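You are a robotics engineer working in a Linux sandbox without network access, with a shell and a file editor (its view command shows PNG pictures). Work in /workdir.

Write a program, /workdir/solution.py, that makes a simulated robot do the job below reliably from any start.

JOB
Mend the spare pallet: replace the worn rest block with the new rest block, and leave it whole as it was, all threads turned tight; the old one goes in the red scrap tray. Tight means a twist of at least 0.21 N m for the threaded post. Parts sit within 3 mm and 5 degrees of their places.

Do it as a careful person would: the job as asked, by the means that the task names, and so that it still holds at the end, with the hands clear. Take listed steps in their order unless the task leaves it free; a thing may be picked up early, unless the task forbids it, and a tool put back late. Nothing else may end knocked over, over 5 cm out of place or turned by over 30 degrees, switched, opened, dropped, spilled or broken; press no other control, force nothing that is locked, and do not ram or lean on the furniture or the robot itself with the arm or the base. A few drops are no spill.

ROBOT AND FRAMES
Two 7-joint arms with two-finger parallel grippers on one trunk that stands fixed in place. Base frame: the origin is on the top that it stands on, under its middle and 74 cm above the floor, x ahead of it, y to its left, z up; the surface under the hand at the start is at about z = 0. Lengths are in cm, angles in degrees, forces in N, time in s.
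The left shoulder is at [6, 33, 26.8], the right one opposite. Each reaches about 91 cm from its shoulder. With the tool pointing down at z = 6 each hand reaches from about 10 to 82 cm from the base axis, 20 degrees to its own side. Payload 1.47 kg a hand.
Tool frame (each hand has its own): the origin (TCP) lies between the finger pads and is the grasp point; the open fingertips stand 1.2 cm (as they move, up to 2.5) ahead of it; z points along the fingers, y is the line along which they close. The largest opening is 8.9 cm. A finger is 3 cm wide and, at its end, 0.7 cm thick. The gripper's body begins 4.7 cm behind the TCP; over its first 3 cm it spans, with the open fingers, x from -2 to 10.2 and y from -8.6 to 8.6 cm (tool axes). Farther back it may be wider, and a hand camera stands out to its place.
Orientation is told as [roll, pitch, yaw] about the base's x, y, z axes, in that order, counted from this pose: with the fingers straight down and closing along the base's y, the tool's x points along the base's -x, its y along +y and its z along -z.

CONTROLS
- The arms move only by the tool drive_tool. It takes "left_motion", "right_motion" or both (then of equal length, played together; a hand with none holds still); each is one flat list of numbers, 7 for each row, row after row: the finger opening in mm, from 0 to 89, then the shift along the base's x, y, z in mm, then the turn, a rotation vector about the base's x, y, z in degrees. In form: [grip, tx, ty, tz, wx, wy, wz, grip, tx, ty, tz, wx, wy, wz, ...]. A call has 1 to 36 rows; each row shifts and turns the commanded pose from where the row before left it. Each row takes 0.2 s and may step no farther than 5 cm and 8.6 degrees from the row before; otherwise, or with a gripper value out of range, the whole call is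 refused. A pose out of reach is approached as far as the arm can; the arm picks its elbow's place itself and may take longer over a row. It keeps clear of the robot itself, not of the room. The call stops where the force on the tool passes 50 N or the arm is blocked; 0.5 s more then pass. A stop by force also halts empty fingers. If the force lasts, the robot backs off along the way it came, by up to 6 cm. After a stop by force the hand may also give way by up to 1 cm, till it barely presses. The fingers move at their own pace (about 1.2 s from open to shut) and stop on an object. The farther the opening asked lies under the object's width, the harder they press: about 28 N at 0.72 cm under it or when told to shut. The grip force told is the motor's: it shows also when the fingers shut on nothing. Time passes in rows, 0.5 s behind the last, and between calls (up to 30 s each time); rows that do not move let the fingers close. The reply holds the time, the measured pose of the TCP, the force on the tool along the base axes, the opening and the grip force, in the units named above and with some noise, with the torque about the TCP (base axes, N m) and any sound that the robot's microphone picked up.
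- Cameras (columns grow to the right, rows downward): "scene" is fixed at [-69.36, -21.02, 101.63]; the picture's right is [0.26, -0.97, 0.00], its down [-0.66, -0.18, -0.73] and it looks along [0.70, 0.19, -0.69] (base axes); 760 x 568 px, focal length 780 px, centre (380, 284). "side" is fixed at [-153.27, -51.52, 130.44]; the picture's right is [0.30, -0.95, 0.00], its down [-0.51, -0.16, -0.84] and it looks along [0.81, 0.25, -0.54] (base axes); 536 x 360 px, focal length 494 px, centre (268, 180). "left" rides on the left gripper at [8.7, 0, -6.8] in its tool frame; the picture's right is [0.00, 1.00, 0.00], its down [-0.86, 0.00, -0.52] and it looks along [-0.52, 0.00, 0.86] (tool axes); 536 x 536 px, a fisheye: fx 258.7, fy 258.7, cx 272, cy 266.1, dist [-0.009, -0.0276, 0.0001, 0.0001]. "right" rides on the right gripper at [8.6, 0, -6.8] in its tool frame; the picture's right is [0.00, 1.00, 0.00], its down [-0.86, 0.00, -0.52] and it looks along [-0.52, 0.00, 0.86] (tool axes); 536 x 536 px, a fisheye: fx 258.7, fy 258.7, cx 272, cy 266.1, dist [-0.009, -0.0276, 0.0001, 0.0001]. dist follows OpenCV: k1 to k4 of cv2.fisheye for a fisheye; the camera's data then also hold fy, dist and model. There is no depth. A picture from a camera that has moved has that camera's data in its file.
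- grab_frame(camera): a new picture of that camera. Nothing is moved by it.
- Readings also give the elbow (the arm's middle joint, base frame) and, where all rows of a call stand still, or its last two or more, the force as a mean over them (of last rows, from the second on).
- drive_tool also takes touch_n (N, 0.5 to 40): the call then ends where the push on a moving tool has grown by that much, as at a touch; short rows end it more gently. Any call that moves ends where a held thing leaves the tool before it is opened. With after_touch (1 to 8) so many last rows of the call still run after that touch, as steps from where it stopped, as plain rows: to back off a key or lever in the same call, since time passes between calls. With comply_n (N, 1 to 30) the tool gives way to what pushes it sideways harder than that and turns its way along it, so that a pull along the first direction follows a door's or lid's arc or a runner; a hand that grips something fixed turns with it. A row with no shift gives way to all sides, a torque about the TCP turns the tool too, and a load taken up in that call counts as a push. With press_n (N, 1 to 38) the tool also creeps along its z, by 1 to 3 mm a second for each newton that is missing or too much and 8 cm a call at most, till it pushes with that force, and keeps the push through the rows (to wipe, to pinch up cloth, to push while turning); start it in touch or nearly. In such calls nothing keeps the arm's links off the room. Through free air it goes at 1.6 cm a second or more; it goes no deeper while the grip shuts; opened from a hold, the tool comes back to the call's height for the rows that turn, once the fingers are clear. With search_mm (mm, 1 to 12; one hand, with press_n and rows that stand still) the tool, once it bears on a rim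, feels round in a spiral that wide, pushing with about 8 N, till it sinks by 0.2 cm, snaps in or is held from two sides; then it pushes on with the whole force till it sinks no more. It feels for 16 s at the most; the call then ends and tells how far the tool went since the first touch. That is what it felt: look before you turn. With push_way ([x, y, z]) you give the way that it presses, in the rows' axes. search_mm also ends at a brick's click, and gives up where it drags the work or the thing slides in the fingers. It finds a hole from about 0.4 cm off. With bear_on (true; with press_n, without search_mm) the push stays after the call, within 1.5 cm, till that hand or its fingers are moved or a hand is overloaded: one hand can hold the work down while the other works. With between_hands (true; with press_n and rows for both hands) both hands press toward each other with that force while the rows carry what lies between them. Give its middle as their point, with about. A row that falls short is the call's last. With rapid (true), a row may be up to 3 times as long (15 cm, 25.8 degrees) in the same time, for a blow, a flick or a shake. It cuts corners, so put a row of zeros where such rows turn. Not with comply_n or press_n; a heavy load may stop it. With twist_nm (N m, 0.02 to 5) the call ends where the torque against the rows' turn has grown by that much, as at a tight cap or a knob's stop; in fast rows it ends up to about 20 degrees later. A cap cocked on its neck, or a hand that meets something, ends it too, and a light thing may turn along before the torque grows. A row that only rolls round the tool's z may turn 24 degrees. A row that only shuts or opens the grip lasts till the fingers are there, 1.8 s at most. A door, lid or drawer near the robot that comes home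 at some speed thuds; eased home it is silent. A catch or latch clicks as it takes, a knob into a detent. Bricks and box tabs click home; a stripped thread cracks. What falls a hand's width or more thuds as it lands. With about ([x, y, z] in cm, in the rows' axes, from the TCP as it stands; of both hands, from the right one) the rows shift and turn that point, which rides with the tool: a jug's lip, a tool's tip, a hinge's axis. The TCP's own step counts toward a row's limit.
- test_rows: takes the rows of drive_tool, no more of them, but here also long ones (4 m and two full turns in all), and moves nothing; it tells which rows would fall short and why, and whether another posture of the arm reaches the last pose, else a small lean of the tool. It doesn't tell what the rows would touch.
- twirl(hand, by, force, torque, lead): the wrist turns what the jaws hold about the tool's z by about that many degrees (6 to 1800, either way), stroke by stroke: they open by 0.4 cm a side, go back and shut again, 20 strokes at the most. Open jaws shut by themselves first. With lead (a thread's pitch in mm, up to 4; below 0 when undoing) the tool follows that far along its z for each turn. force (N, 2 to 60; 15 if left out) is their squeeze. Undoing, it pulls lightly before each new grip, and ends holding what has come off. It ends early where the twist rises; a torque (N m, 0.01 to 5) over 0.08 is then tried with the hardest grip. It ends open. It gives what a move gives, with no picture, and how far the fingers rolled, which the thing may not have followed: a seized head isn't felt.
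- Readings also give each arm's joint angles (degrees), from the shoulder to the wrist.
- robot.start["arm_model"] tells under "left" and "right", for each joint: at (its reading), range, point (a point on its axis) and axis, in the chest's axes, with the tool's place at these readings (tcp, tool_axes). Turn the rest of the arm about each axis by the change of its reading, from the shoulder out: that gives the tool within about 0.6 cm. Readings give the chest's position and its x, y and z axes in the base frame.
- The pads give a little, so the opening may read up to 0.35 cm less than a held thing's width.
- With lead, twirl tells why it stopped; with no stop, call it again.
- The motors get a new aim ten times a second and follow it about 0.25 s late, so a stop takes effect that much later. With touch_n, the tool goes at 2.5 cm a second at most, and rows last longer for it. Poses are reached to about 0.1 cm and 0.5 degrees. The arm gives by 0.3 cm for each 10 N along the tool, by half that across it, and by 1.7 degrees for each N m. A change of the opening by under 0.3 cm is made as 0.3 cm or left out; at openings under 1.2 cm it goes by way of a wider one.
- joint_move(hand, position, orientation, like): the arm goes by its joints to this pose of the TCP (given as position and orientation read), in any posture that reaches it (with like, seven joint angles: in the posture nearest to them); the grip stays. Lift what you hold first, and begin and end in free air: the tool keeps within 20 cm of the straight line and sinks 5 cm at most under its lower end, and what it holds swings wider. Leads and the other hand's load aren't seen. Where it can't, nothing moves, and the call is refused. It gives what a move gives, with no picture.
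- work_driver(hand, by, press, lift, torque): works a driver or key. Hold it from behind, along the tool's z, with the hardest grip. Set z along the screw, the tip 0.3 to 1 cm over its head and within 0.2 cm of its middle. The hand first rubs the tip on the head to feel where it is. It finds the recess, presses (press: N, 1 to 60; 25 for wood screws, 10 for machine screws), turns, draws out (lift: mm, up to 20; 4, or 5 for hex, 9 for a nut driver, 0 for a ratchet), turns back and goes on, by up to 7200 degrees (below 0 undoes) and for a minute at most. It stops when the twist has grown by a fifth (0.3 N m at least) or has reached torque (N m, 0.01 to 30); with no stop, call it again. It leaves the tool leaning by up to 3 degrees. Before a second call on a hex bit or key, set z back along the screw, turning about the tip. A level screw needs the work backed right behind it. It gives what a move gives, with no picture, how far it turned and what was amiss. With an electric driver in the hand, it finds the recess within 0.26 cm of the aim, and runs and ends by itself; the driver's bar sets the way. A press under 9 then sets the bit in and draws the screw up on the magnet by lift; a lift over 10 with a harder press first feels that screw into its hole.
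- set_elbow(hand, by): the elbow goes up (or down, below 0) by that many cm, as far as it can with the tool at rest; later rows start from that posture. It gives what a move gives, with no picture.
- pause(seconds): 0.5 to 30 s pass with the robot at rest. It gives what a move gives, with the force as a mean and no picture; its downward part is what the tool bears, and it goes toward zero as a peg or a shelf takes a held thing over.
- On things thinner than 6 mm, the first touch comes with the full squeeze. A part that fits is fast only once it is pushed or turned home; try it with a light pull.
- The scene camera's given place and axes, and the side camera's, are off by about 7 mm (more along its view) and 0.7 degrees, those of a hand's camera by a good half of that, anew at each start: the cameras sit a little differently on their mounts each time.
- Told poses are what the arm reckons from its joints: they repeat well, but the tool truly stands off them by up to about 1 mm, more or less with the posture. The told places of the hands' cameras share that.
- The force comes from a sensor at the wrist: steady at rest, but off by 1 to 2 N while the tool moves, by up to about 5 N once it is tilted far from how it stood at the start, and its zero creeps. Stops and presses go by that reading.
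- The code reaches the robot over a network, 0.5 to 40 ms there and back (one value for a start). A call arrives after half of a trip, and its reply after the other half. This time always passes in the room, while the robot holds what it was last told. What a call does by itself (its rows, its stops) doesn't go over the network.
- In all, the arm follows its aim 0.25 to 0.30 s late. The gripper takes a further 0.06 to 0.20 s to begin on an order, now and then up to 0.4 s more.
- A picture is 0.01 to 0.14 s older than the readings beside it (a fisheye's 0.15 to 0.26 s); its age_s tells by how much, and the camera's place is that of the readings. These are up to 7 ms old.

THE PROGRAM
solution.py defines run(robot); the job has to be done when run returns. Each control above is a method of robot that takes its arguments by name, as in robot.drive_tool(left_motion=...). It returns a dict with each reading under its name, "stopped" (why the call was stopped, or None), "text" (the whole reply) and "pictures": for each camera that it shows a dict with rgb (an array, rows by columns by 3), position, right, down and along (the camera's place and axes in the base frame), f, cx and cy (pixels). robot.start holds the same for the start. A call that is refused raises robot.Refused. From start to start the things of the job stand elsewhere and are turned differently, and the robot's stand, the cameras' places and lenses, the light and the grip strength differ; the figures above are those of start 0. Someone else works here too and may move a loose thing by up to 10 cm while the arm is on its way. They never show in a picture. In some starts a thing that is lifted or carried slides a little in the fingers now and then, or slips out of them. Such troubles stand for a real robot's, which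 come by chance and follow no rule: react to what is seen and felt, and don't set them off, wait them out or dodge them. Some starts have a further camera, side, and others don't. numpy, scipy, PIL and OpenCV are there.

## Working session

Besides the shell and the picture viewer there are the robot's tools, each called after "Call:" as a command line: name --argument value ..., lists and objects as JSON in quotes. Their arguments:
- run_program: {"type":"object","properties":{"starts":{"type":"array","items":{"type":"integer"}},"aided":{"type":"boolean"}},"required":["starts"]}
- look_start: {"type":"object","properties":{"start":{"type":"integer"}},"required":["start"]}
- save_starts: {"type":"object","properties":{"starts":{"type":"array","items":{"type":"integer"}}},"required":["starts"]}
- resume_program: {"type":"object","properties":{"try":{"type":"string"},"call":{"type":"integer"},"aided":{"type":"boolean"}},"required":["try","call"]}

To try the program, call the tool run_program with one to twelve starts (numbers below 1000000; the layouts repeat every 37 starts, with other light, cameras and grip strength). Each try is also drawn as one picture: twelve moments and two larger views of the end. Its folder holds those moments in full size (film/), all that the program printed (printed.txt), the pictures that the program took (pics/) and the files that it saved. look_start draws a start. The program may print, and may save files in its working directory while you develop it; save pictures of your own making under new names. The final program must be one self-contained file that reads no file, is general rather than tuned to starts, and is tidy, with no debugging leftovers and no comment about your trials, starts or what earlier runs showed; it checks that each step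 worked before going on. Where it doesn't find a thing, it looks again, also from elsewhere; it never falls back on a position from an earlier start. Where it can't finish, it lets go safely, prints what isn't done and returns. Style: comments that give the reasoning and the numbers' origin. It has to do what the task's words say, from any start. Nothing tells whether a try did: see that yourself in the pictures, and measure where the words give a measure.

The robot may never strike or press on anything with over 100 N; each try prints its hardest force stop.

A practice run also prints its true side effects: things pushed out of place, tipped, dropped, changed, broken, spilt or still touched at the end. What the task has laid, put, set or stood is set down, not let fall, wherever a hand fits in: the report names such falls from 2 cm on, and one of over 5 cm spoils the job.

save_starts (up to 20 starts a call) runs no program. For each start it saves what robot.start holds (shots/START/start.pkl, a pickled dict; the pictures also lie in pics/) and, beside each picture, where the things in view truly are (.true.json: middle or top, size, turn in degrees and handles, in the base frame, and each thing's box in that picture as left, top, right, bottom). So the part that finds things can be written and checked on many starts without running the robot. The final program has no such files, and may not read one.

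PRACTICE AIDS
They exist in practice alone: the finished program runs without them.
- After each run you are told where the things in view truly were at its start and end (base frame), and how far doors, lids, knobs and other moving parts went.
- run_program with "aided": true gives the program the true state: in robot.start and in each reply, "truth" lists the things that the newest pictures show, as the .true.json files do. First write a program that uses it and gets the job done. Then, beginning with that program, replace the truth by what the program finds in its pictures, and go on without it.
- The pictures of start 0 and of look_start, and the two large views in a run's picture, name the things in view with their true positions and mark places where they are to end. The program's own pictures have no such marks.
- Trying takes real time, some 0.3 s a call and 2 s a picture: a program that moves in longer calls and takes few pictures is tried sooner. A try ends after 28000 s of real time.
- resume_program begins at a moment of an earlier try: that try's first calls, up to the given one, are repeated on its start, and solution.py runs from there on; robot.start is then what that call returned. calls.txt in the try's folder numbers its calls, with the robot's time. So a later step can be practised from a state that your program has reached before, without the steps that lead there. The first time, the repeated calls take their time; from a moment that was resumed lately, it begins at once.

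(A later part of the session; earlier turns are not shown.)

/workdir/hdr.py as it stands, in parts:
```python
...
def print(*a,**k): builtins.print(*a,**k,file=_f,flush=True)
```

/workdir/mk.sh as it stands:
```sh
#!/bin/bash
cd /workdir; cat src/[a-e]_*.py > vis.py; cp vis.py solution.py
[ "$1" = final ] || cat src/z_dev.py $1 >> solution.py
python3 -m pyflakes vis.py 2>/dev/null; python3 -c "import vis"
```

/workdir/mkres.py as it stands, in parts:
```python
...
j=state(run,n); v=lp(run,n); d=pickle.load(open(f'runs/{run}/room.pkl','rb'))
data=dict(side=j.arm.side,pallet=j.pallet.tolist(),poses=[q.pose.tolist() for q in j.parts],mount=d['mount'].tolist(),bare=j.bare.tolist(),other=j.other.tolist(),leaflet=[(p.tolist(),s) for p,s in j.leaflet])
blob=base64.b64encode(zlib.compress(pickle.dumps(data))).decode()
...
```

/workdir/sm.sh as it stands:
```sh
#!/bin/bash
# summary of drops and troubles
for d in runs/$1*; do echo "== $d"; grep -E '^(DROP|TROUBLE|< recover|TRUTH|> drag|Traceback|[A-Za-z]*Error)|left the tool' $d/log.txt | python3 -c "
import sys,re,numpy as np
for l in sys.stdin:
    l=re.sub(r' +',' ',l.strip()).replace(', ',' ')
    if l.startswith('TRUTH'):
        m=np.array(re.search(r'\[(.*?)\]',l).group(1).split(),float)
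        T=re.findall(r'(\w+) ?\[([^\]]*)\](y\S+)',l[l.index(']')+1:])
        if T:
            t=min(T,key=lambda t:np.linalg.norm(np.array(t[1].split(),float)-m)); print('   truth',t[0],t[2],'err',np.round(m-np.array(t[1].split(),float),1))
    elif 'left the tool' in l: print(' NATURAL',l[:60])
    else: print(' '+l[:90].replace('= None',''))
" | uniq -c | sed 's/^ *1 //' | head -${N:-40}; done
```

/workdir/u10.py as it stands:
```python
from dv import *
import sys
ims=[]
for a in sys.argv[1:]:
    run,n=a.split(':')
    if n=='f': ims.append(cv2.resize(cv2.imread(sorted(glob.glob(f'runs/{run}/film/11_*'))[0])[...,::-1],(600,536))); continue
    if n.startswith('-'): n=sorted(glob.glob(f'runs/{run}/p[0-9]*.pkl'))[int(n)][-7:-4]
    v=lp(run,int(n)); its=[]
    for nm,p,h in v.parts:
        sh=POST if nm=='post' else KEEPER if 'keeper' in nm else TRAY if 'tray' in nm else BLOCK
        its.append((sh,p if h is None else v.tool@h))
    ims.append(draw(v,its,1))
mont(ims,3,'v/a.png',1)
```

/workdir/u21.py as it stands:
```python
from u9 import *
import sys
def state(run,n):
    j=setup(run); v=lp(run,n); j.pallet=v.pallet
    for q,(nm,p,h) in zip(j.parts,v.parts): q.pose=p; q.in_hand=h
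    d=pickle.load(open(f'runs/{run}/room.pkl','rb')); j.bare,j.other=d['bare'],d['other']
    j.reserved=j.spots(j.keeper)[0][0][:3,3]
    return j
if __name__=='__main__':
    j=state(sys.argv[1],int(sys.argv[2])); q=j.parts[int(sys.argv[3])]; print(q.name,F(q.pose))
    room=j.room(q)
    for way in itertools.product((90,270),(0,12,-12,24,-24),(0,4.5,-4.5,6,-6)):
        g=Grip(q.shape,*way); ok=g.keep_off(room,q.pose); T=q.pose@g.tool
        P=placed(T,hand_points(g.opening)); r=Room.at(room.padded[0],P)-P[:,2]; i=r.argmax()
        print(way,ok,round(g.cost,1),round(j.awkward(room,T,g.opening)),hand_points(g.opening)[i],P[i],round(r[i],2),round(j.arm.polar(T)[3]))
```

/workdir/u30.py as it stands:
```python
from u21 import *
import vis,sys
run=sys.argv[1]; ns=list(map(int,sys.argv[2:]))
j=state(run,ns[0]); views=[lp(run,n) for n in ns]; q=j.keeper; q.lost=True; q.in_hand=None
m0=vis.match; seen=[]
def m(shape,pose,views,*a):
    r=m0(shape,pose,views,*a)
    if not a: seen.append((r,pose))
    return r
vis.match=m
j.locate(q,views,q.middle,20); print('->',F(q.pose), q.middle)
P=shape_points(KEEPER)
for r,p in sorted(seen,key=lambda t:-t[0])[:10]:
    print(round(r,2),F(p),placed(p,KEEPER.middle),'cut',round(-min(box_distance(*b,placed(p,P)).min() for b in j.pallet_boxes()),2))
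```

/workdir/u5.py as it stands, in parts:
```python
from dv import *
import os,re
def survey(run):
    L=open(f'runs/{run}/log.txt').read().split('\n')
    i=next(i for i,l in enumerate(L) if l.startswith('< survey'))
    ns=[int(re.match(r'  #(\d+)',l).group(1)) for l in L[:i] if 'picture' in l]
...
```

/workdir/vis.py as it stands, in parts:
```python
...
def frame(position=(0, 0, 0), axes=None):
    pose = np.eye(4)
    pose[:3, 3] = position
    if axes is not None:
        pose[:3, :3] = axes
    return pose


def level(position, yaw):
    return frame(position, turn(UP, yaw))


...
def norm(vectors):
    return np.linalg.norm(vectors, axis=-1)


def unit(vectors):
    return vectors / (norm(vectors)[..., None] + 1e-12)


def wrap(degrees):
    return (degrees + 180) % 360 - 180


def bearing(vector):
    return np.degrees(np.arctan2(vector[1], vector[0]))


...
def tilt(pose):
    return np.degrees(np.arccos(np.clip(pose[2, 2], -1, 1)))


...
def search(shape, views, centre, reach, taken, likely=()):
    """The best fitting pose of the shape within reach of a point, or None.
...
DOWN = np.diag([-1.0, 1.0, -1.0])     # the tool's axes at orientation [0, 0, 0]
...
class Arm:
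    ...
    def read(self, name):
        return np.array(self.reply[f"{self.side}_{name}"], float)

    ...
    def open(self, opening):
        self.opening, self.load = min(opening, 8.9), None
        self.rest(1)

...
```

```bash
cd /workdir && grep -n -A14 'attempt put the new' runs/055_start223/log.txt | cut -c1-250; sed -n 208,226p runs/054_start223/calls.txt; grep -n -B12 -A4 'TROUBLE' runs/055_start216/log.txt | cut -c1-260
```

```text
270:> attempt put the new block on  <new block [10.32 16.71  0.  ]y101.0t0.0>
271-  #186 test_rows every row is in reach
272-  #187 test_rows every row is in reach
273-< choose <new block [10.32 16.71  0.  ]y101.0t0.0> = (<grip w3.4 [0.  0.  5.1] lean0 c0.0> [26.89 29.49  2.4 ]y-134.9t0.0)  
274-> take <new block [10.32 16.71  0.  ]y101.0t0.0> <grip w3.4 [0.  0.  5.1] lean0 c0.0>
275-  #188 t294.8 n1 [18.19, -3.4, 14.45] [0.1, -0.2, 155.8] F [0.02, -0.18, 0.36] T 0.0 w 5.63 0.1 q [40, -11, 31, 142, 8, 48, 41] e [3, 32, 56] 
276-  #189 test_rows every row is in reach
277-  #190 t298.5 n15 [10.33, 16.67, 14.07] [-0.3, 0.1, 101.0] F [0.22, -0.51, 0.13] T -0.02 w 5.63 0.1 q [69, -70, 8, 178, 7, 73, -10] e [-4, 57, 41] 
278-drift [ 0.01 -0.04 -0.03] [-0.04 -0.31  0.01]
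279-  #191 picture
280-< confirm <new block [10.15 16.73  0.  ]y101.3t0.0> = 0.18  
281-  #192 t299.4 n1 [10.14, 16.75, 12.11] [-0.3, 0.0, 101.0] F [0.2, -0.4, 0.8] T -0.02 w 5.63 0.0 q [70, -70, 8, 181, 8, 69, -9] e [-4, 57, 42] 
282-  #193 t303.9 n17 touch_n=5 [10.16, 16.53, 5.11] [-0.3, 0.1, 101.0] F [0.12, -0.7, 0.64] T -0.01 w 5.63 0.0 q [122, -116, -86, 181, -86, 116, 44] e [24, 53, 14] 
283-  #194 picture
284-< confirm <new block [10.1  16.67  0.  ]y101.1t0.0> = 0.08  
208 320.1 s drive_tool
209 321.6 s set_elbow
210 321.6 s grab_frame
211 324.2 s test_rows
212 324.2 s test_rows
213 324.2 s test_rows
214 324.4 s test_rows
215 325.1 s drive_tool
216 325.2 s test_rows
217 329.4 s drive_tool
218 329.4 s grab_frame
219 330.3 s drive_tool
220 334.0 s drive_tool
221 334.8 s drive_tool
222 337.7 s drive_tool
223 339.2 s set_elbow
224 339.2 s test_rows
225 339.3 s test_rows
226 343.1 s drive_tool
451-  #304 t471.4 n7 touch_n=5 [19.25, 21.62, 17.53] [0.1, 0.0, -89.6] F [-0.5, 0.1, -1.3] T 0.01 w 2.92 25.2 q [26, -70, 13, 171, 13, 78, 118] e [-18, 43, 42] STOP row 4 (left hand): the force on the tool changed by as much as was asked; the c
452-  #305 t488.9 n3 press_n=8 search_mm=4 push_way=[0, 0, -1] [19.16, 21.68, 16.6] [0.4, -0.5, -88.8] F [0.71, -0.06, 5.17] T 0.02 w 2.92 24.8 q [25, -71, 15, 173, 15, 77, 118] e [-18, 43, 41]  the left tool went since the first touch: [-0.05, 0.03, -0.17]
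453-< fit_on <post [-10.23  15.16   0.  ]y30.3t0.0 hand [ 0.17  0.26 11.59]y179.6t179.8> = None  
454-  #306 t492.7 n12 twist_nm=0.1 [19.28, 21.83, 16.44] [-0.6, -0.6, 11.5] F [10.2, 3.3, 13.5] T -0.03 w 2.92 24.9 q [88, -87, -39, 170, -40, 94, -87] e [8, 62, 32] 
455-  #307 t494.9 n1 [19.28, 21.83, 16.43] [-0.5, -0.6, 11.5] F [-0.21, -0.11, 0.3] T 0.0 w 5.15 0.2 q [88, -87, -39, 170, -40, 94, -87] e [8, 62, 33] 
456-  #308 t497.6 n11 [18.68, 21.74, 15.67] [-0.1, 0.2, -90.6] F [-0.5, -0.3, 0.3] T 0.01 w 5.15 0.1 q [26, -72, 16, 174, 15, 77, 117] e [-18, 43, 41] 
457-  #309 t498.4 n1 [19.0, 21.94, 16.74] [-0.7, 0.3, -89.7] F [-0.3, -0.1, 0.1] T 0.0 w 5.15 0.0 q [24, -70, 15, 172, 14, 78, 117] e [-18, 43, 41] 
458-  #310 t499.5 n3 [19.01, 21.97, 15.92] [-0.6, 0.4, -89.8] F [-0.7, -0.3, -0.1] T 0.02 w 5.15 0.0 q [25, -70, 15, 174, 15, 77, 117] e [-18, 43, 42] 
459-  #311 t501.0 n5 [19.47, 21.81, 16.79] [0.0, 0.1, -89.8] F [-0.3, -0.6, 0.0] T 0.02 w 5.15 0.1 q [24, -70, 15, 172, 14, 77, 116] e [-18, 42, 42] 
460-  #312 t502.2 n1 [19.47, 21.81, 16.79] [0.0, 0.1, -89.8] F [-0.15, -0.52, -0.02] T 0.02 w 4.18 0.1 q [24, -70, 15, 172, 14, 77, 116] e [-18, 42, 42] 
461-  #313 t503.5 n4 [19.47, 21.81, 16.78] [0.0, 0.1, -89.3] F [-0.24, -0.51, -0.1] T 0.02 w 4.18 0.1 q [24, -70, 15, 172, 14, 77, 117] e [-18, 42, 42] 
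462-  #314 t505.3 n3 [19.23, 21.81, 16.79] [-0.5, 0.1, -89.4] F [-6.69, -0.65, 1.91] T -0.02 w 2.95 25.6 q [24, -70, 15, 172, 14, 78, 117] e [-18, 42, 42] 
463:TROUBLE the arm fell short
464-!! run_in the arm fell short
465-> let_go
466-  #315 t506.9 n1 [19.21, 21.81, 16.78] [-0.4, 0.1, -89.3] F [-0.46, -0.34, 0.03] T 0.01 w 4.36 0.1 q [24, -70, 15, 172, 14, 78, 117] e [-18, 42, 42] 
467-  #316 t509.8 n12 touch_n=15 [19.46, 21.81, 22.8] [0.1, -0.1, -89.3] F [-0.4, 0.1, 0.1] T 0.01 w 4.36 0.0 q [21, -69, 12, 162, 12, 86, 116] e [-18, 41, 42] 
```

```bash
cd /workdir && sed -n 190,207p runs/054_start223/calls.txt | tr '\n' ';'; python3 mkres.py 055_start223 191 5 "put the new" && python3 - <<'E'
from u21 import *
j=state('055_start223',191)
for q in j.parts: print(q.name,F(q.pose))
E
```

```text
190 291.8 s test_rows;191 295.4 s drive_tool;192 295.4 s grab_frame;193 296.2 s drive_tool;194 300.7 s drive_tool;195 300.8 s grab_frame;196 301.7 s drive_tool;197 304.9 s drive_tool;198 306.3 s set_elbow;199 306.3 s test_rows;200 306.4 s test_rows;201 310.6 s drive_tool;202 312.2 s set_elbow;203 312.2 s grab_frame;204 312.4 s test_rows;205 316.2 s drive_tool;206 316.2 s grab_frame;207 316.3 s test_rows;post [38.84 57.44  0.  ]y-149.7t0.0
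post [38.04 12.58  0.  ]y179.9t0.0
keeper plate [24.88 47.53  0.  ]y-135.1t0.0
worn block [18.25 -3.64  0.4 ]y155.8t0.0
scrap tray [18.21 -3.41  0.  ]y65.5t0.0
new block [10.32 16.71  0.  ]y101.0t0.0
```

```bash
cd /workdir && python3 - <<'E'
s=open('mkres.py').read()
s=s.replace("data=dict(","""import os
for item in filter(None,os.environ.get('POSES','').split(';')):
    i,val=item.split(':'); val=list(map(float,val.split(','))); j.parts[int(i)].pose=level(val[:3],val[3])
data=dict(""",1)
open('mkres.py','w').write(s)
import cv2,numpy as np
ims=[cv2.imread(f'runs/054_start223/pics/{n}_left.png') for n in ('225','228')]
cv2.imwrite('v/a.png',np.hstack(ims))
E
POSES="0:52.1,35.6,0,0;1:40.1,14.7,0,0" python3 mkres.py 055_start223 191 5 "put the new"
```

```text
(no output)
```

View /workdir/v/a.png

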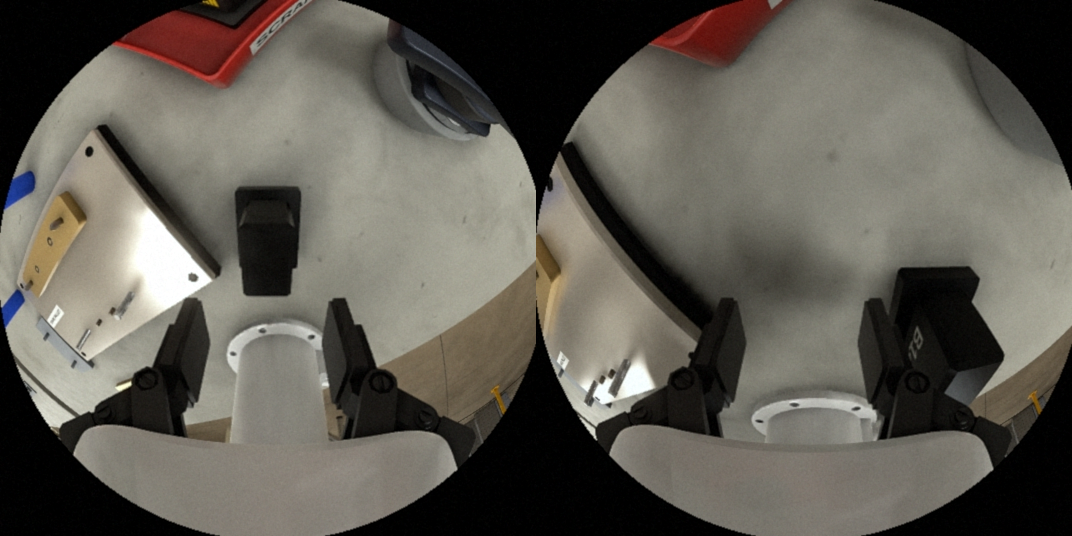

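Call:
resume_program --try "054_start223" --call 198 --aided true

```text
start 223: the program ran to its end; ended at 741 s after 297 calls; force stops 0; side effects: none; picture: runs/056_start223/film.png
truly, at the start (base frame, cm): new rest block middle [10.3, 16.8, 3.3], turned 101.0 degrees; keeper plate middle [27.0, 29.6, 4.1], turned -135.0 degrees; threaded post middle [31.3, 33.8, 11.5], turned -135.0 degrees; threaded post middle [22.8, 25.3, 11.5], turned -135.0 degrees; worn rest block middle [27.0, 29.6, 5.7], turned -135.0 degrees; red scrap tray top [18.4, -3.4, 0.4], turned -115.0 degrees; post stand middle [42.4, 43.8, 1.5], turned -138.0 degrees; spare pallet middle [30.7, 25.8, 3.0], turned -135.0 degrees
truly, at the end (base frame, cm): new rest block middle [27.0, 29.5, 5.7], turned -135.0 degrees; keeper plate middle [27.1, 29.5, 4.1], turned -135.0 degrees; threaded post middle [31.2, 33.8, 11.4], turned -122.0 degrees; threaded post middle [22.8, 25.3, 11.4], turned -164.0 degrees; worn rest block middle [18.3, -3.5, 3.7], turned 155.0 degrees; red scrap tray top [18.4, -3.4, 0.4], turned -115.0 degrees; spare pallet middle [30.7, 25.8, 3.0], turned -135.0 degrees; post stand middle [42.4, 43.8, 1.5], turned -138.0 degrees; leaflet middle [55.1, 9.2, 13.3], turned -134.0 degrees; scrap tray middle [18.4, -3.4, 2.5], turned -115.0 degrees
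The pallet is mended.
```

```bash
cd /workdir; head -60 runs/056_start223/log.txt | cut -c1-270
```

```text
> attempt find the things 
< attempt = None  
> attempt put the new block on  <new block [10.32 16.71  0.  ]y101.0t0.0 LOST>
> recover <new block [10.32 16.71  0.  ]y101.0t0.0 LOST>
  #1 test_rows every row is in reach
  #2 t310.6 n18 [11.67, 11.69, 23.99] [0.3, 0.2, -5.4] F [0.09, -0.36, 0.87] T -0.01 w 5.63 0.0 q [136, -74, -38, 152, -36, 96, -66] e [28, 50, 39] 
  #3 ELBOW t312.2 [11.67, 11.72, 23.95] [0.3, 0.1, -5.3] q [82, -54, -5, 156, -4, 78, -106] e [3.61, 53.52, 48.22] None t: 312.2 left_position: [11.67, 11.72, 23.95] left_orientation: [0.3, 0.1, -5.3] left_force: [0.0, -
drift [ 0.03 -0.02 -0.05] [ 0.31  0.07 -0.16]
  #4 picture
  #5 test_rows every row is in reach
  #6 t316.2 n16 [11.66, 11.73, 23.94] [0.0, 0.1, 104.9] F [-0.23, -0.26, 0.41] T -0.01 w 5.63 0.0 q [50, -58, 18, 156, 15, 81, -17] e [-9, 49, 47] 
drift [ 0.02 -0.01 -0.06] [-0.1  -0.03  0.04]
  #7 picture
  #8 test_rows every row is in reach
  #9 t320.1 n16 [11.67, 11.72, 23.95] [0.2, 0.1, -145.1] F [-0.22, -0.37, 0.46] T -0.01 w 5.63 0.2 q [20, -72, 36, 154, 34, 93, 70] e [-20, 39, 40] 
  #10 ELBOW t321.6 [11.69, 11.73, 23.94] [0.2, 0.1, -145.1] q [61, -55, 11, 156, 9, 79, 100] e [-5.22, 51.0, 47.7] None t: 321.6 left_position: [11.69, 11.73, 23.94] left_orientation: [0.2, 0.1, -145.1] left_force: [0.0,
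drift [ 0.05 -0.01 -0.06] [-0.11 -0.2   0.04]
  #11 picture
< fit_pallet = [26.86 29.53  2.4 ]y-134.9t0.0  
< check_pallet = None pallet [26.89 29.49  2.4 ]y-134.9t0.0 
< search = [ 1.82 17.22  0.  ]y102.3t0.0  cpu2.5
TRUTH [ 1.82 17.22  3.3 ] new [1.9, 17.3, 3.3]y102.0t0 keep[25.1, 47.7, 0.5]y-135.0t0 thre[52.1, 35.6, 6.9]y-59.0t0 thre[40.1, 14.7, 6.9]y-59.0t0 worn[18.3, -3.5, 3.7]y155.0t0
< recover <new block [ 1.82 17.22  0.  ]y102.3t0.0> = None  cpu3.0
  #12 test_rows left hand would fall short: row 15 (row 15: joint 2, 4 at its end (1 is at the shoulder); short by 0.8 cm and 0.0 degrees; another posture of the arm reaches the last pose)
  #13 test_rows left hand would fall short: row 15 (row 15: joint 2, 4 at its end (1 is at the shoulder); short by 0.8 cm and 0.0 degrees; another posture of the arm reaches the last pose)
  #14 test_rows left hand would fall short: row 16 (row 16: joint 2, 4 at its end (1 is at the shoulder); short by 0.8 cm and 0.0 degrees; another posture of the arm reaches the last pose)
  #15 test_rows left hand would fall short: row 17 (row 17: joint 2, 4 at its end (1 is at the shoulder); short by 1.2 cm and 0.0 degrees; another posture of the arm reaches the last pose)
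  #16 test_rows left hand would fall short: row 17 (row 17: joint 2, 4 at its end (1 is at the shoulder); short by 1.2 cm and 0.0 degrees; another posture of the arm reaches the last pose)
  #17 test_rows left hand would fall short: row 17 (row 17: joint 2, 4 at its end (1 is at the shoulder); short by 1.2 cm and 0.0 degrees; another posture of the arm reaches the last pose)
  #18 test_rows every row is in reach
  #19 test_rows every row is in reach
< choose <new block [ 1.82 17.22  0.  ]y102.3t0.0> = (<grip w5.4 [-0.    0.03  5.01] lean12 c3.3> [26.89 29.49  2.4 ]y-134.9t0.0)  
> take <new block [ 1.82 17.22  0.  ]y102.3t0.0> <grip w5.4 [-0.    0.03  5.01] lean12 c3.3>
  #20 t326.0 n1 [11.68, 11.73, 23.97] [0.2, 0.1, -145.1] F [-0.05, -0.03, 0.53] T -0.01 w 7.64 0.0 q [61, -56, 11, 156, 9, 79, 100] e [-5, 51, 48] 
  #21 test_rows every row is in reach
  #22 t332.5 n29 [0.01, 16.85, 13.79] [0.0, -12.0, 12.6] F [-0.4, -0.28, 0.08] T -0.01 w 7.64 0.0 q [131, -56, -10, 172, -17, 73, -35] e [20, 48, 48] 
drift [ 0.04  0.04 -0.02] [ 0.   -0.    0.26]
  #23 picture
< confirm <new block [ 1.79 17.25  0.  ]y102.5t0.0> = 0.05  
  #24 t333.4 n1 [0.4, 16.96, 11.85] [0.0, -12.1, 12.7] F [0.3, 0.3, 0.4] T -0.01 w 7.64 0.0 q [130, -54, -11, 175, -18, 69, -36] e [20, 48, 48] 
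  #25 t337.2 n16 touch_n=5 [1.77, 17.22, 4.96] [0.0, -12.0, 12.6] F [-0.06, -0.35, 0.38] T 0.0 w 7.64 0.1 q [138, -46, -34, 181, -42, 56, -24] e [21, 43, 50] 
  #26 picture
< confirm <new block [ 1.74 17.32  0.  ]y102.6t0.0> = 0.09  
  #27 t339.1 n3 [1.76, 17.22, 4.97] [0.0, -12.0, 12.6] F [-0.1, -0.25, 0.86] T 0.0 w 5.59 28.2 q [138, -46, -34, 181, -42, 56, -24] e [21, 43, 50] 
  #28 t340.4 n4 touch_n=12 [1.77, 17.18, 6.5] [0.0, -12.0, 12.6] F [-0.2, 0.1, -2.0] T -0.01 w 5.59 28.7 q [138, -51, -32, 180, -39, 61, -26] e [22, 44, 49] 
< take <new block [ 1.74 17.32  0.  ]y102.6t0.0 hand [1.03 0.1  4.86]y90.0t168.0> = None  
> fit_on <new block [ 1.74 17.32  0.  ]y102.6t0.0 hand [1.03 0.1  4.86]y90.0t168.0> [26.89 29.49  2.4 ]y-134.9t0.0
  #29 test_rows every row is in reach
  #30 t346.1 n25 [26.97, 29.49, 12.44] [0.2, -11.9, 135.0] F [0.17, 0.0, -1.34] T -0.03 w 5.59 27.8 q [69, -57, -53, 162, -44, 81, 8] e [2, 56, 45] 
  #31 ELBOW t347.5 [26.95, 29.49, 12.47] [0.2, -12.0, 135.0] q [33, -39, -19, 165, -18, 64, -16] e [-5.22, 42.21, 52.8] None t: 347.5 left_position: [26.95, 29.49, 12.47] left_orientation: [0.2, -12.0, 135.0] left_force: [0.0
drift [-0.02 -0.07  0.  ] [-0.14  0.14 -0.09]
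  #32 picture
< sight_load <new block [ 1.74 17.32  0.  ]y102.6t0.0 hand [0.79 0.16 4.89]y89.8t168.0> = view  
< fit_pallet = [26.82 29.51  2.4 ]y-134.9t0.0  
< check_pallet = None pallet [26.89 29.49  2.4 ]y-134.9t0.0 
  #33 t348.7 n2 [27.17, 29.35, 9.61] [0.2, -12.0, 135.0] F [-0.1, -0.3, -1.3] T -0.03 w 5.59 27.9 q [33, -33, -20, 167, -19, 57, -16] e [-3, 41, 54] 
  #34 t349.9 n3 [27.24, 29.4, 8.84] [0.2, -12.0, 135.0] F [-0.2, -0.1, -1.5] T -0.01 w 5.59 28.0 q [33, -32, -20, 168, -20, 55, -16] e [-2, 40, 54] 
  #35 t351.5 n5 [27.18, 29.45, 8.86] [0.2, -12.0, 135.0] F [-0.4, 0.0, -0.6] T -0.02 w 5.59 28.2 q [32, -32, -20, 168, -20, 55, -16] e [-2, 41, 54] 
  #36 t353.6 n8 touch_n=5 [27.13, 29.43, 7.38] [0.2, -12.0, 135.0] F [-0.2, 0.1, -1.5] T -0.01 w 5.59 28.2 q [32, -29, -21, 169, -20, 51, -15] e [-1, 40, 55] STOP row 8 (left hand): the force on the tool changed by as much as was asked; the c
< fit_on <new block [ 1.74 17.32  0.  ]y102.6t0.0 hand [0.79 0.16 4.89]y89.8t168.0> = None  
```

View /workdir/v/b.png

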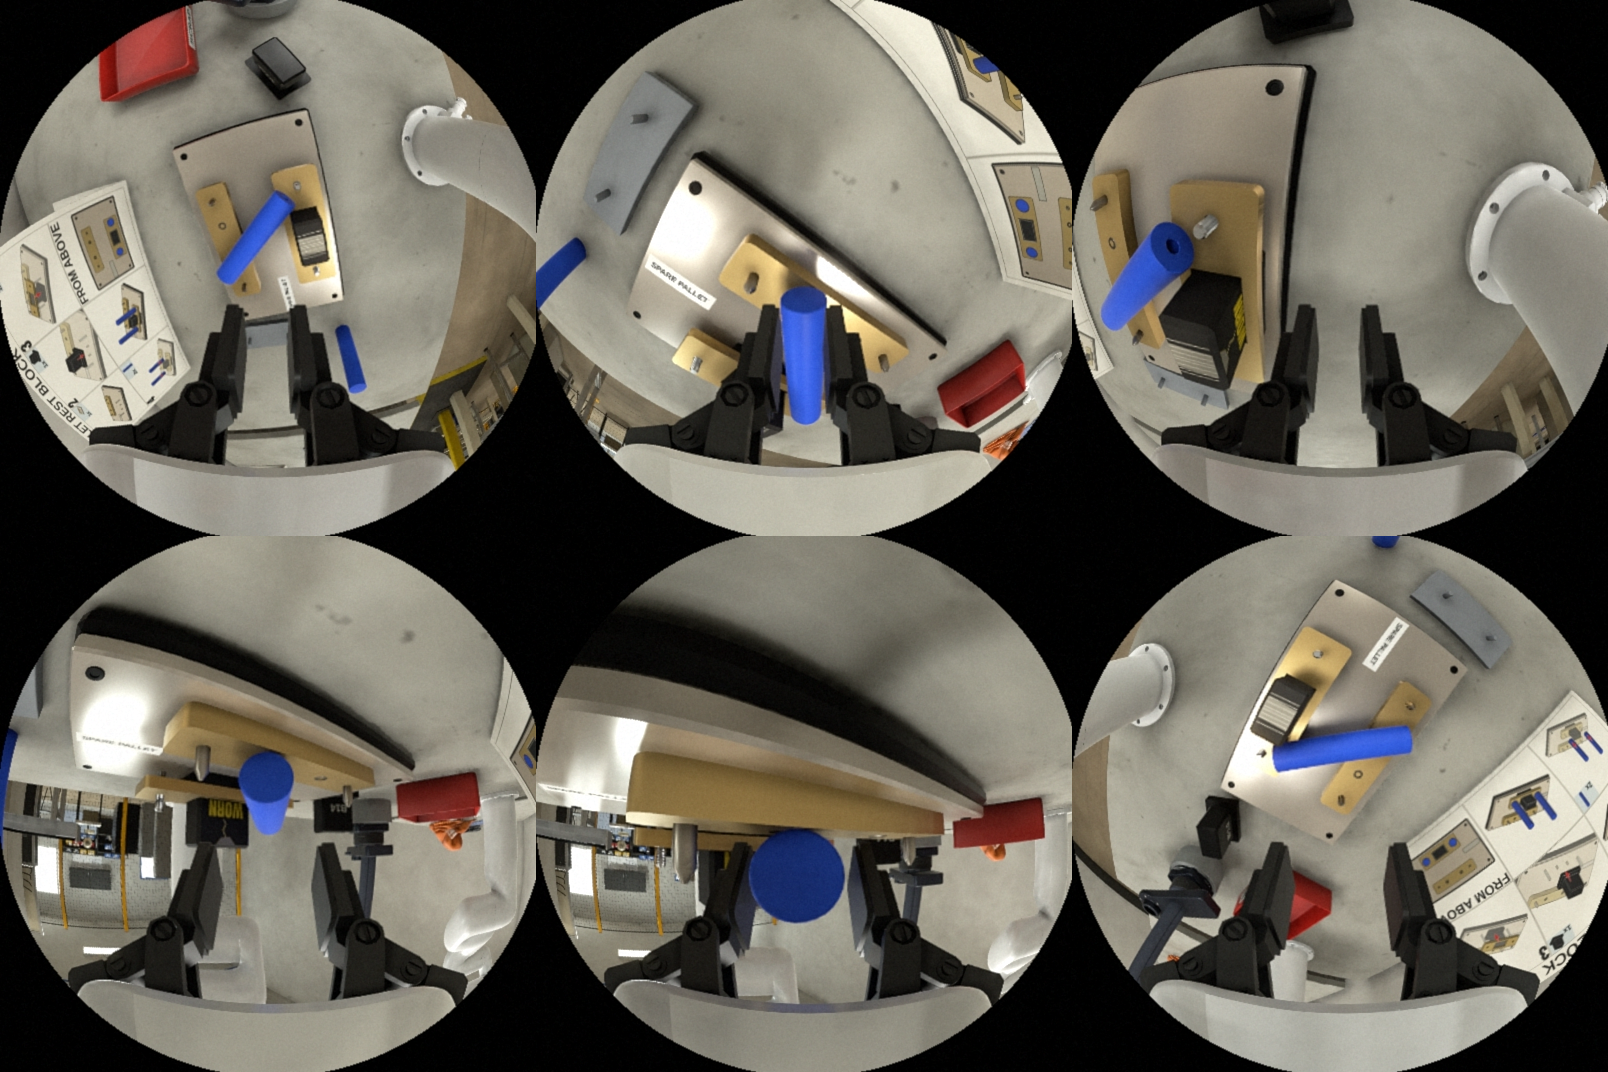

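```bash
cd /workdir && cat runs/054_start221/pics/205_left.json; sed -n 136,192p runs/054_start221/calls.txt | tr '\n' ';'; grep -n 'picture\|attempt' runs/055_start221/log.txt | head -30 | cut -c1-150
```

```text
{"position": [46.47, 15.49, 4.74], "right": [-0.087, -0.9962, 0.0013], "down": [-0.1745, 0.0165, 0.9845], "along": [-0.9808, 0.0854, -0.1753], "f": 258.7, "cx": 272.0, "cy": 266.1, "fy": 258.7, "dist": [-0.009, -0.0276, 0.0001, 0.0001], "model": "fisheye", "age_s": 0.176}136 215.5 s drive_tool;137 216.3 s drive_tool;138 219.4 s drive_tool;139 219.4 s test_rows;140 219.4 s test_rows;141 221.0 s drive_tool;142 221.0 s grab_frame;143 221.1 s test_rows;144 224.8 s drive_tool;145 224.8 s grab_frame;146 224.9 s test_rows;147 228.7 s drive_tool;148 230.2 s set_elbow;149 230.2 s grab_frame;150 232.1 s test_rows;151 237.4 s drive_tool;152 237.4 s grab_frame;153 237.6 s test_rows;154 242.9 s drive_tool;155 243.8 s set_elbow;156 243.8 s grab_frame;157 244.8 s test_rows;158 244.8 s test_rows;159 246.0 s drive_tool;160 246.8 s set_elbow;161 246.8 s test_rows;162 252.4 s drive_tool;163 253.6 s set_elbow;164 255.5 s drive_tool;165 257.4 s drive_tool;166 261.0 s joint_move;167 261.1 s test_rows;168 264.2 s drive_tool;169 264.2 s grab_frame;170 265.0 s drive_tool;171 267.9 s drive_tool;172 267.9 s grab_frame;173 268.7 s drive_tool;174 271.9 s drive_tool;175 271.9 s test_rows;176 271.9 s test_rows;177 276.1 s drive_tool;178 276.1 s grab_frame;179 276.1 s test_rows;180 279.9 s drive_tool;181 279.9 s grab_frame;182 280.0 s test_rows;183 283.7 s drive_tool;184 283.7 s grab_frame;185 285.2 s test_rows;186 290.0 s drive_tool;187 290.0 s grab_frame;188 290.1 s test_rows;189 295.4 s drive_tool;190 296.4 s set_elbow;191 296.4 s grab_frame;192 297.2 s test_rows;1:> attempt find the things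 
15:  #11 picture
19:  #14 picture
23:  #17 picture
28:  #21 picture
32:  #24 picture
39:< attempt = None  cpu10.6
40:> attempt take post 1 off  <post [31.21 26.63  4.6 ]y-134.9t0.0>
51:  #31 picture
57:  #34 picture
59:  #35 picture
102:  #74 picture
109:  #79 picture
113:< attempt <post [42.01 41.38  0.  ]y179.8t0.0> = None  cpu1.1
114:> attempt take post 2 off  <post [22.73 18.14  4.6 ]y-134.9t0.0>
125:  #86 picture
131:  #89 picture
133:  #90 picture
179:  #132 picture
186:  #137 picture
190:< attempt <post [44.92 11.35  0.  ]y149.9t0.0> = None  cpu1.2
191:> attempt take the keeper plate off  <keeper plate [26.97 22.39  3.6 ]y-134.9t0.0>
200:  #143 picture
206:  #146 picture
215:  #151 picture
222:  #156 picture
226:< attempt <keeper plate [27.87 42.35  0.  ]y-135.3t0.0> = None  
227:> attempt put the worn block in the tray  <worn block [26.97 22.39  2.4 ]y-134.9t0.0>
236:  #162 picture
241:  #165 picture
```

```bash
cd /workdir && cat > u31.py <<'E'
import glob,re,numpy as np
from vis import *
rows=[]
pat=re.compile(r'#(\d+) t\S+ n\d+ .*?\[([^\]]*)\] \[([^\]]*)\] F .* q \[([^\]]*)\] e \[([^\]]*)\](.*)')
for f in sorted(glob.glob('runs/0[2-5]*/log.txt')):
    for l in open(f):
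        l=l.replace('push_way=[0, 0, -1]','')
        m=pat.search(l)
        if not m: continue
        try: p,o,q,e=[np.array(m.group(i).split(','),float) for i in (2,3,4,5)]
        except: continue
        if len(p)!=3 or len(o)!=3: continue
        A=Rotation.from_euler('xyz',o,degrees=True).as_matrix()@DOWN
        S=np.array([6,33*np.sign(e[1]),26.8])
        w=p-25*A[:,2]; out=unit((p-S)*[1,1,0])
        rows.append((f[5:-8],int(m.group(1)),norm((w-S)[:2]),w[2],A[:,2]@out,180-tilt(frame(p,A)),wrap(bearing(A[:,0])-bearing(out)),q[3],e[2],'blocked' in m.group(6),p[2]))
import pickle;pickle.dump(rows,open('elb.pkl','wb'))
R=np.array([r[2:] for r in rows],float)
print(len(R))
for zl,zh in ((20,29),(29,32),(32,36),(36,42)):
    print('wrist z',zl,zh)
    for lo in (12,14,15,16,17,18,19,20,21,22,24):
        s=(R[:,0]>=lo)&(R[:,0]<lo+(1 if 14<=lo<22 else 2))&(R[:,1]>=zl)&(R[:,1]<zh)&(R[:,3]<6)
        if s.any(): print('  own',lo,'n',s.sum(),'j4 max',R[s,5].max(),'elbow min/10%/med',np.percentile(R[s,6],[0,10,50]),'blocked',R[s,7].sum())
print('low elbows')
seen=set()
for r in rows:
    if (r[8]<22 or r[9]) and (r[0],round(r[2])) not in seen:
        seen.add((r[0],round(r[2]))); print(r[0],r[1],*np.round(r[2:9],1),r[9],r[10])
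E
python3 u31.py | head -150
```

```text
41089
wrist z 20 29
  own 17 n 4 j4 max 182.0 elbow min/10%/med [33. 33. 33.] blocked 1.0
  own 18 n 3 j4 max 180.0 elbow min/10%/med [43.  43.2 44. ] blocked 0.0
  own 19 n 17 j4 max 182.0 elbow min/10%/med [40. 40. 44.] blocked 0.0
  own 20 n 30 j4 max 181.0 elbow min/10%/med [44.  53.2 55. ] blocked 0.0
  own 21 n 24 j4 max 180.0 elbow min/10%/med [55. 55. 56.] blocked 0.0
  own 22 n 117 j4 max 179.0 elbow min/10%/med [49. 55. 56.] blocked 0.0
  own 24 n 343 j4 max 175.0 elbow min/10%/med [27. 56. 56.] blocked 0.0
wrist z 29 32
  own 16 n 21 j4 max 181.0 elbow min/10%/med [14. 14. 14.] blocked 0.0
  own 17 n 22 j4 max 181.0 elbow min/10%/med [14. 14. 34.] blocked 0.0
  own 18 n 47 j4 max 181.0 elbow min/10%/med [33. 36. 45.] blocked 1.0
  own 19 n 32 j4 max 181.0 elbow min/10%/med [21.  34.1 42. ] blocked 0.0
  own 20 n 34 j4 max 181.0 elbow min/10%/med [30. 52. 53.] blocked 0.0
  own 21 n 275 j4 max 180.0 elbow min/10%/med [51. 53. 54.] blocked 0.0
  own 22 n 216 j4 max 178.0 elbow min/10%/med [27. 54. 55.] blocked 0.0
  own 24 n 65 j4 max 175.0 elbow min/10%/med [54. 55. 55.] blocked 0.0
wrist z 32 36
  own 14 n 3 j4 max 181.0 elbow min/10%/med [17. 17. 17.] blocked 0.0
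  own 16 n 21 j4 max 181.0 elbow min/10%/med [23. 23. 23.] blocked 0.0
  own 17 n 24 j4 max 182.0 elbow min/10%/med [25.  26.2 42. ] blocked 0.0
  own 18 n 69 j4 max 182.0 elbow min/10%/med [14. 31. 46.] blocked 2.0
  own 19 n 33 j4 max 181.0 elbow min/10%/med [35.  46.2 48. ] blocked 0.0
  own 20 n 66 j4 max 180.0 elbow min/10%/med [25. 47. 51.] blocked 0.0
  own 21 n 510 j4 max 179.0 elbow min/10%/med [42. 50. 52.] blocked 0.0
  own 22 n 331 j4 max 177.0 elbow min/10%/med [50. 52. 53.] blocked 0.0
  own 24 n 96 j4 max 172.0 elbow min/10%/med [47.  52.  53.5] blocked 0.0
wrist z 36 42
  own 12 n 3 j4 max 177.0 elbow min/10%/med [25.  26.8 34. ] blocked 0.0
  own 16 n 24 j4 max 181.0 elbow min/10%/med [24. 27. 34.] blocked 0.0
  own 17 n 1115 j4 max 179.0 elbow min/10%/med [24. 32. 41.] blocked 0.0
  own 18 n 6753 j4 max 179.0 elbow min/10%/med [17. 33. 44.] blocked 1.0
  own 19 n 70 j4 max 178.0 elbow min/10%/med [24.  35.9 45. ] blocked 0.0
  own 20 n 97 j4 max 176.0 elbow min/10%/med [30.  41.6 47. ] blocked 0.0
  own 21 n 1481 j4 max 175.0 elbow min/10%/med [25. 44. 48.] blocked 0.0
  own 22 n 4846 j4 max 173.0 elbow min/10%/med [25. 40. 49.] blocked 0.0
  own 24 n 8557 j4 max 171.0 elbow min/10%/med [30. 48. 51.] blocked 0.0
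low elbows
027_start74 99 24.1 13.8 0.9 90.0 17.9 166.0 15.0 False 13.78
027_start74 105 22.9 13.0 0.9 91.3 -170.9 153.0 36.0 True 13.59
027_start74 107 21.8 14.2 0.8 91.8 177.2 156.0 37.0 True 15.04
027_start75 261 16.9 30.1 0.0 0.1 -3.7 181.0 15.0 False 5.12
028_start72 187 12.1 22.0 0.8 55.4 -17.9 181.0 12.0 False 7.75
032_start105 219 19.0 36.8 -0.0 0.6 67.1 172.0 25.0 True 11.83
032_start105 245 19.7 31.1 -0.0 2.8 65.8 175.0 21.0 False 6.14
033_start112 184 17.1 30.1 -0.0 0.5 -3.5 181.0 14.0 False 5.14
033_start114 237 18.8 30.8 0.0 1.2 -113.9 181.0 47.0 True 5.77
040_start127 44 20.5 27.1 -0.1 34.9 77.6 170.0 21.0 False 6.55
040_start127 71 16.8 33.7 -0.1 20.0 72.7 174.0 19.0 False 10.21
044_start141 926 14.1 35.1 -0.0 0.6 20.0 181.0 17.0 False 10.14
044_start149 298 17.0 30.1 0.0 0.1 -3.4 181.0 14.0 False 5.09
046_start163 307 16.9 30.1 0.0 0.1 60.1 181.0 14.0 False 5.1
053_start173 513 17.5 28.8 0.0 0.3 24.8 182.0 33.0 True 3.77
055_start223 193 16.9 30.1 0.0 0.3 -3.2 181.0 14.0 False 5.11
```

```bash
cd /workdir && python3 u10.py 053_start164:306 053_start172:162 053_start173:331 053_start164:f 053_start172:f 053_start173:f; ./sm.sh 055_start221; grep -A12 '> take <keeper' runs/055_start221/log.txt | grep 'touch_n=12' | cut -c1-120; for a in "053_start172 159 162 166" "053_start173 327 331 335" "053_start164 303 306 309"; do python3 u30.py $a; done
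```

```text
== runs/055_start221
 NATURAL #215 t327.8 n18 [29.1 28.75 12.9] [-0.2 0.1 -135.1] F [0.1 -
 TROUBLE it slipped out of the fingers
   truth keep y-136.0t0 err [-0.  -0.1  0. ]
 < recover <keeper plate [27.77 33.3 0. ]y-136.5t0.0>  cpu2.0
 > drag <keeper plate [27.77 33.3 0. ]y-136.5t0.0>
 TROUBLE the hand could not get round it
   truth keep y-136.0t0 err [-0.  -0.1  0. ]
 < recover <keeper plate [26.78 33.92 0. ]y-136.2t0.0>  cpu1.7
 > drag <keeper plate [26.78 33.92 0. ]y-136.2t0.0>
 TROUBLE the hand could not get round it
   truth keep y-136.0t0 err [-0.1 -0.2  0. ]
 < recover <keeper plate [26.82 36.1 0. ]y-136.1t0.0>  cpu1.8
  #283 t429.4 n4 touch_n=12 [26.83, 36.14, 3.77] [0.1, 0.0, -136.1] F [-0.5, -0.5, -1.7] T -0.03 w 5.41 26.8 q [-22, -30
-> [ 31.73 -24.91   2.4 ]y-44.9t0.0 [ 31.73 -24.91   2.9 ]
0.98 [ 31.79 -24.83   3.22]y135.0t18.3 [ 31.68 -24.94   3.69] cut 0.08
0.98 [ 31.79 -24.83   3.22]y135.0t18.3 [ 31.68 -24.94   3.69] cut 0.08
0.98 [ 31.79 -24.83   3.22]y135.0t18.3 [ 31.68 -24.94   3.69] cut 0.08
0.98 [ 31.78 -24.83   3.21]y-45.0t18.2 [ 31.67 -24.94   3.69] cut 0.06
0.97 [ 31.75 -24.89   2.74]y134.9t7.4 [ 31.7  -24.94   3.23] cut 0.7
0.96 [ 31.73 -24.91   2.62]y-44.9t0.0 [ 31.73 -24.91   3.12] cut 0.22
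0.96 [ 31.73 -24.91   2.62]y-44.9t0.0 [ 31.73 -24.91   3.12] cut 0.22
0.96 [ 31.73 -24.91   2.62]y-44.9t0.0 [ 31.73 -24.91   3.12] cut 0.22
0.96 [ 31.73 -24.91   2.62]y135.1t0.0 [ 31.73 -24.91   3.12] cut 0.22
0.96 [ 31.73 -24.91   2.62]y135.1t0.0 [ 31.73 -24.91   3.12] cut 0.22
-> [23.56 35.05  0.66]y-135.9t14.7 [23.47 35.14  1.14]
0.93 [23.56 35.05  0.66]y44.1t14.7 [23.47 35.14  1.14] cut 0.36
0.93 [23.56 35.05  0.66]y44.1t14.7 [23.47 35.14  1.14] cut 0.36
0.93 [23.56 35.05  0.66]y44.1t14.7 [23.47 35.14  1.14] cut 0.36
0.92 [23.56 35.05  0.64]y-135.8t14.3 [23.47 35.14  1.13] cut 0.36
0.74 [23.47 35.11  0.16]y-135.8t0.0 [23.47 35.11  0.66] cut 0.32
0.74 [23.47 35.11  0.16]y-135.8t0.0 [23.47 35.11  0.66] cut 0.32
0.73 [23.47 35.12  0.15]y44.2t0.0 [23.47 35.12  0.65] cut 0.32
0.73 [23.47 35.12  0.15]y44.2t0.0 [23.47 35.12  0.65] cut 0.32
0.73 [23.47 35.12  0.15]y44.2t0.0 [23.47 35.12  0.65] cut 0.32
0.68 [23.44 35.12  0.  ]y-135.8t0.0 [23.44 35.12  0.5 ] cut 0.31
-> [ 32.06 -30.84   4.69]y-65.1t57.6 [ 32.44 -30.67   4.96]
0.9 [ 32.06 -30.84   4.69]y114.9t57.6 [ 32.44 -30.67   4.96] cut 0.01
0.89 [ 32.06 -30.84   4.71]y-65.2t57.6 [ 32.44 -30.67   4.97] cut -0.01
0.62 [ 31.75 -31.04   2.24]y114.8t12.5 [ 31.65 -31.09   2.73] cut 0.77
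0.62 [ 31.75 -31.05   2.24]y114.8t12.5 [ 31.65 -31.09   2.73] cut 0.77
0.58 [ 31.63 -31.09   2.33]y114.8t0.0 [ 31.63 -31.09   2.83] cut 0.32
0.58 [ 31.63 -31.09   2.33]y114.8t0.0 [ 31.63 -31.09   2.83] cut 0.32
0.57 [ 31.62 -31.09   2.4 ]y114.8t0.0 [ 31.62 -31.09   2.9 ] cut 0.32
0.57 [ 31.62 -31.09   2.4 ]y114.8t0.0 [ 31.62 -31.09   2.9 ] cut 0.32
0.48 [ 30.66 -28.99   2.25]y-65.3t0.0 [ 30.66 -28.99   2.75] cut 0.15
0.47 [ 33.74 -31.23   7.68]y-65.1t33.6 [ 33.48 -31.34   8.09] cut -0.75
```

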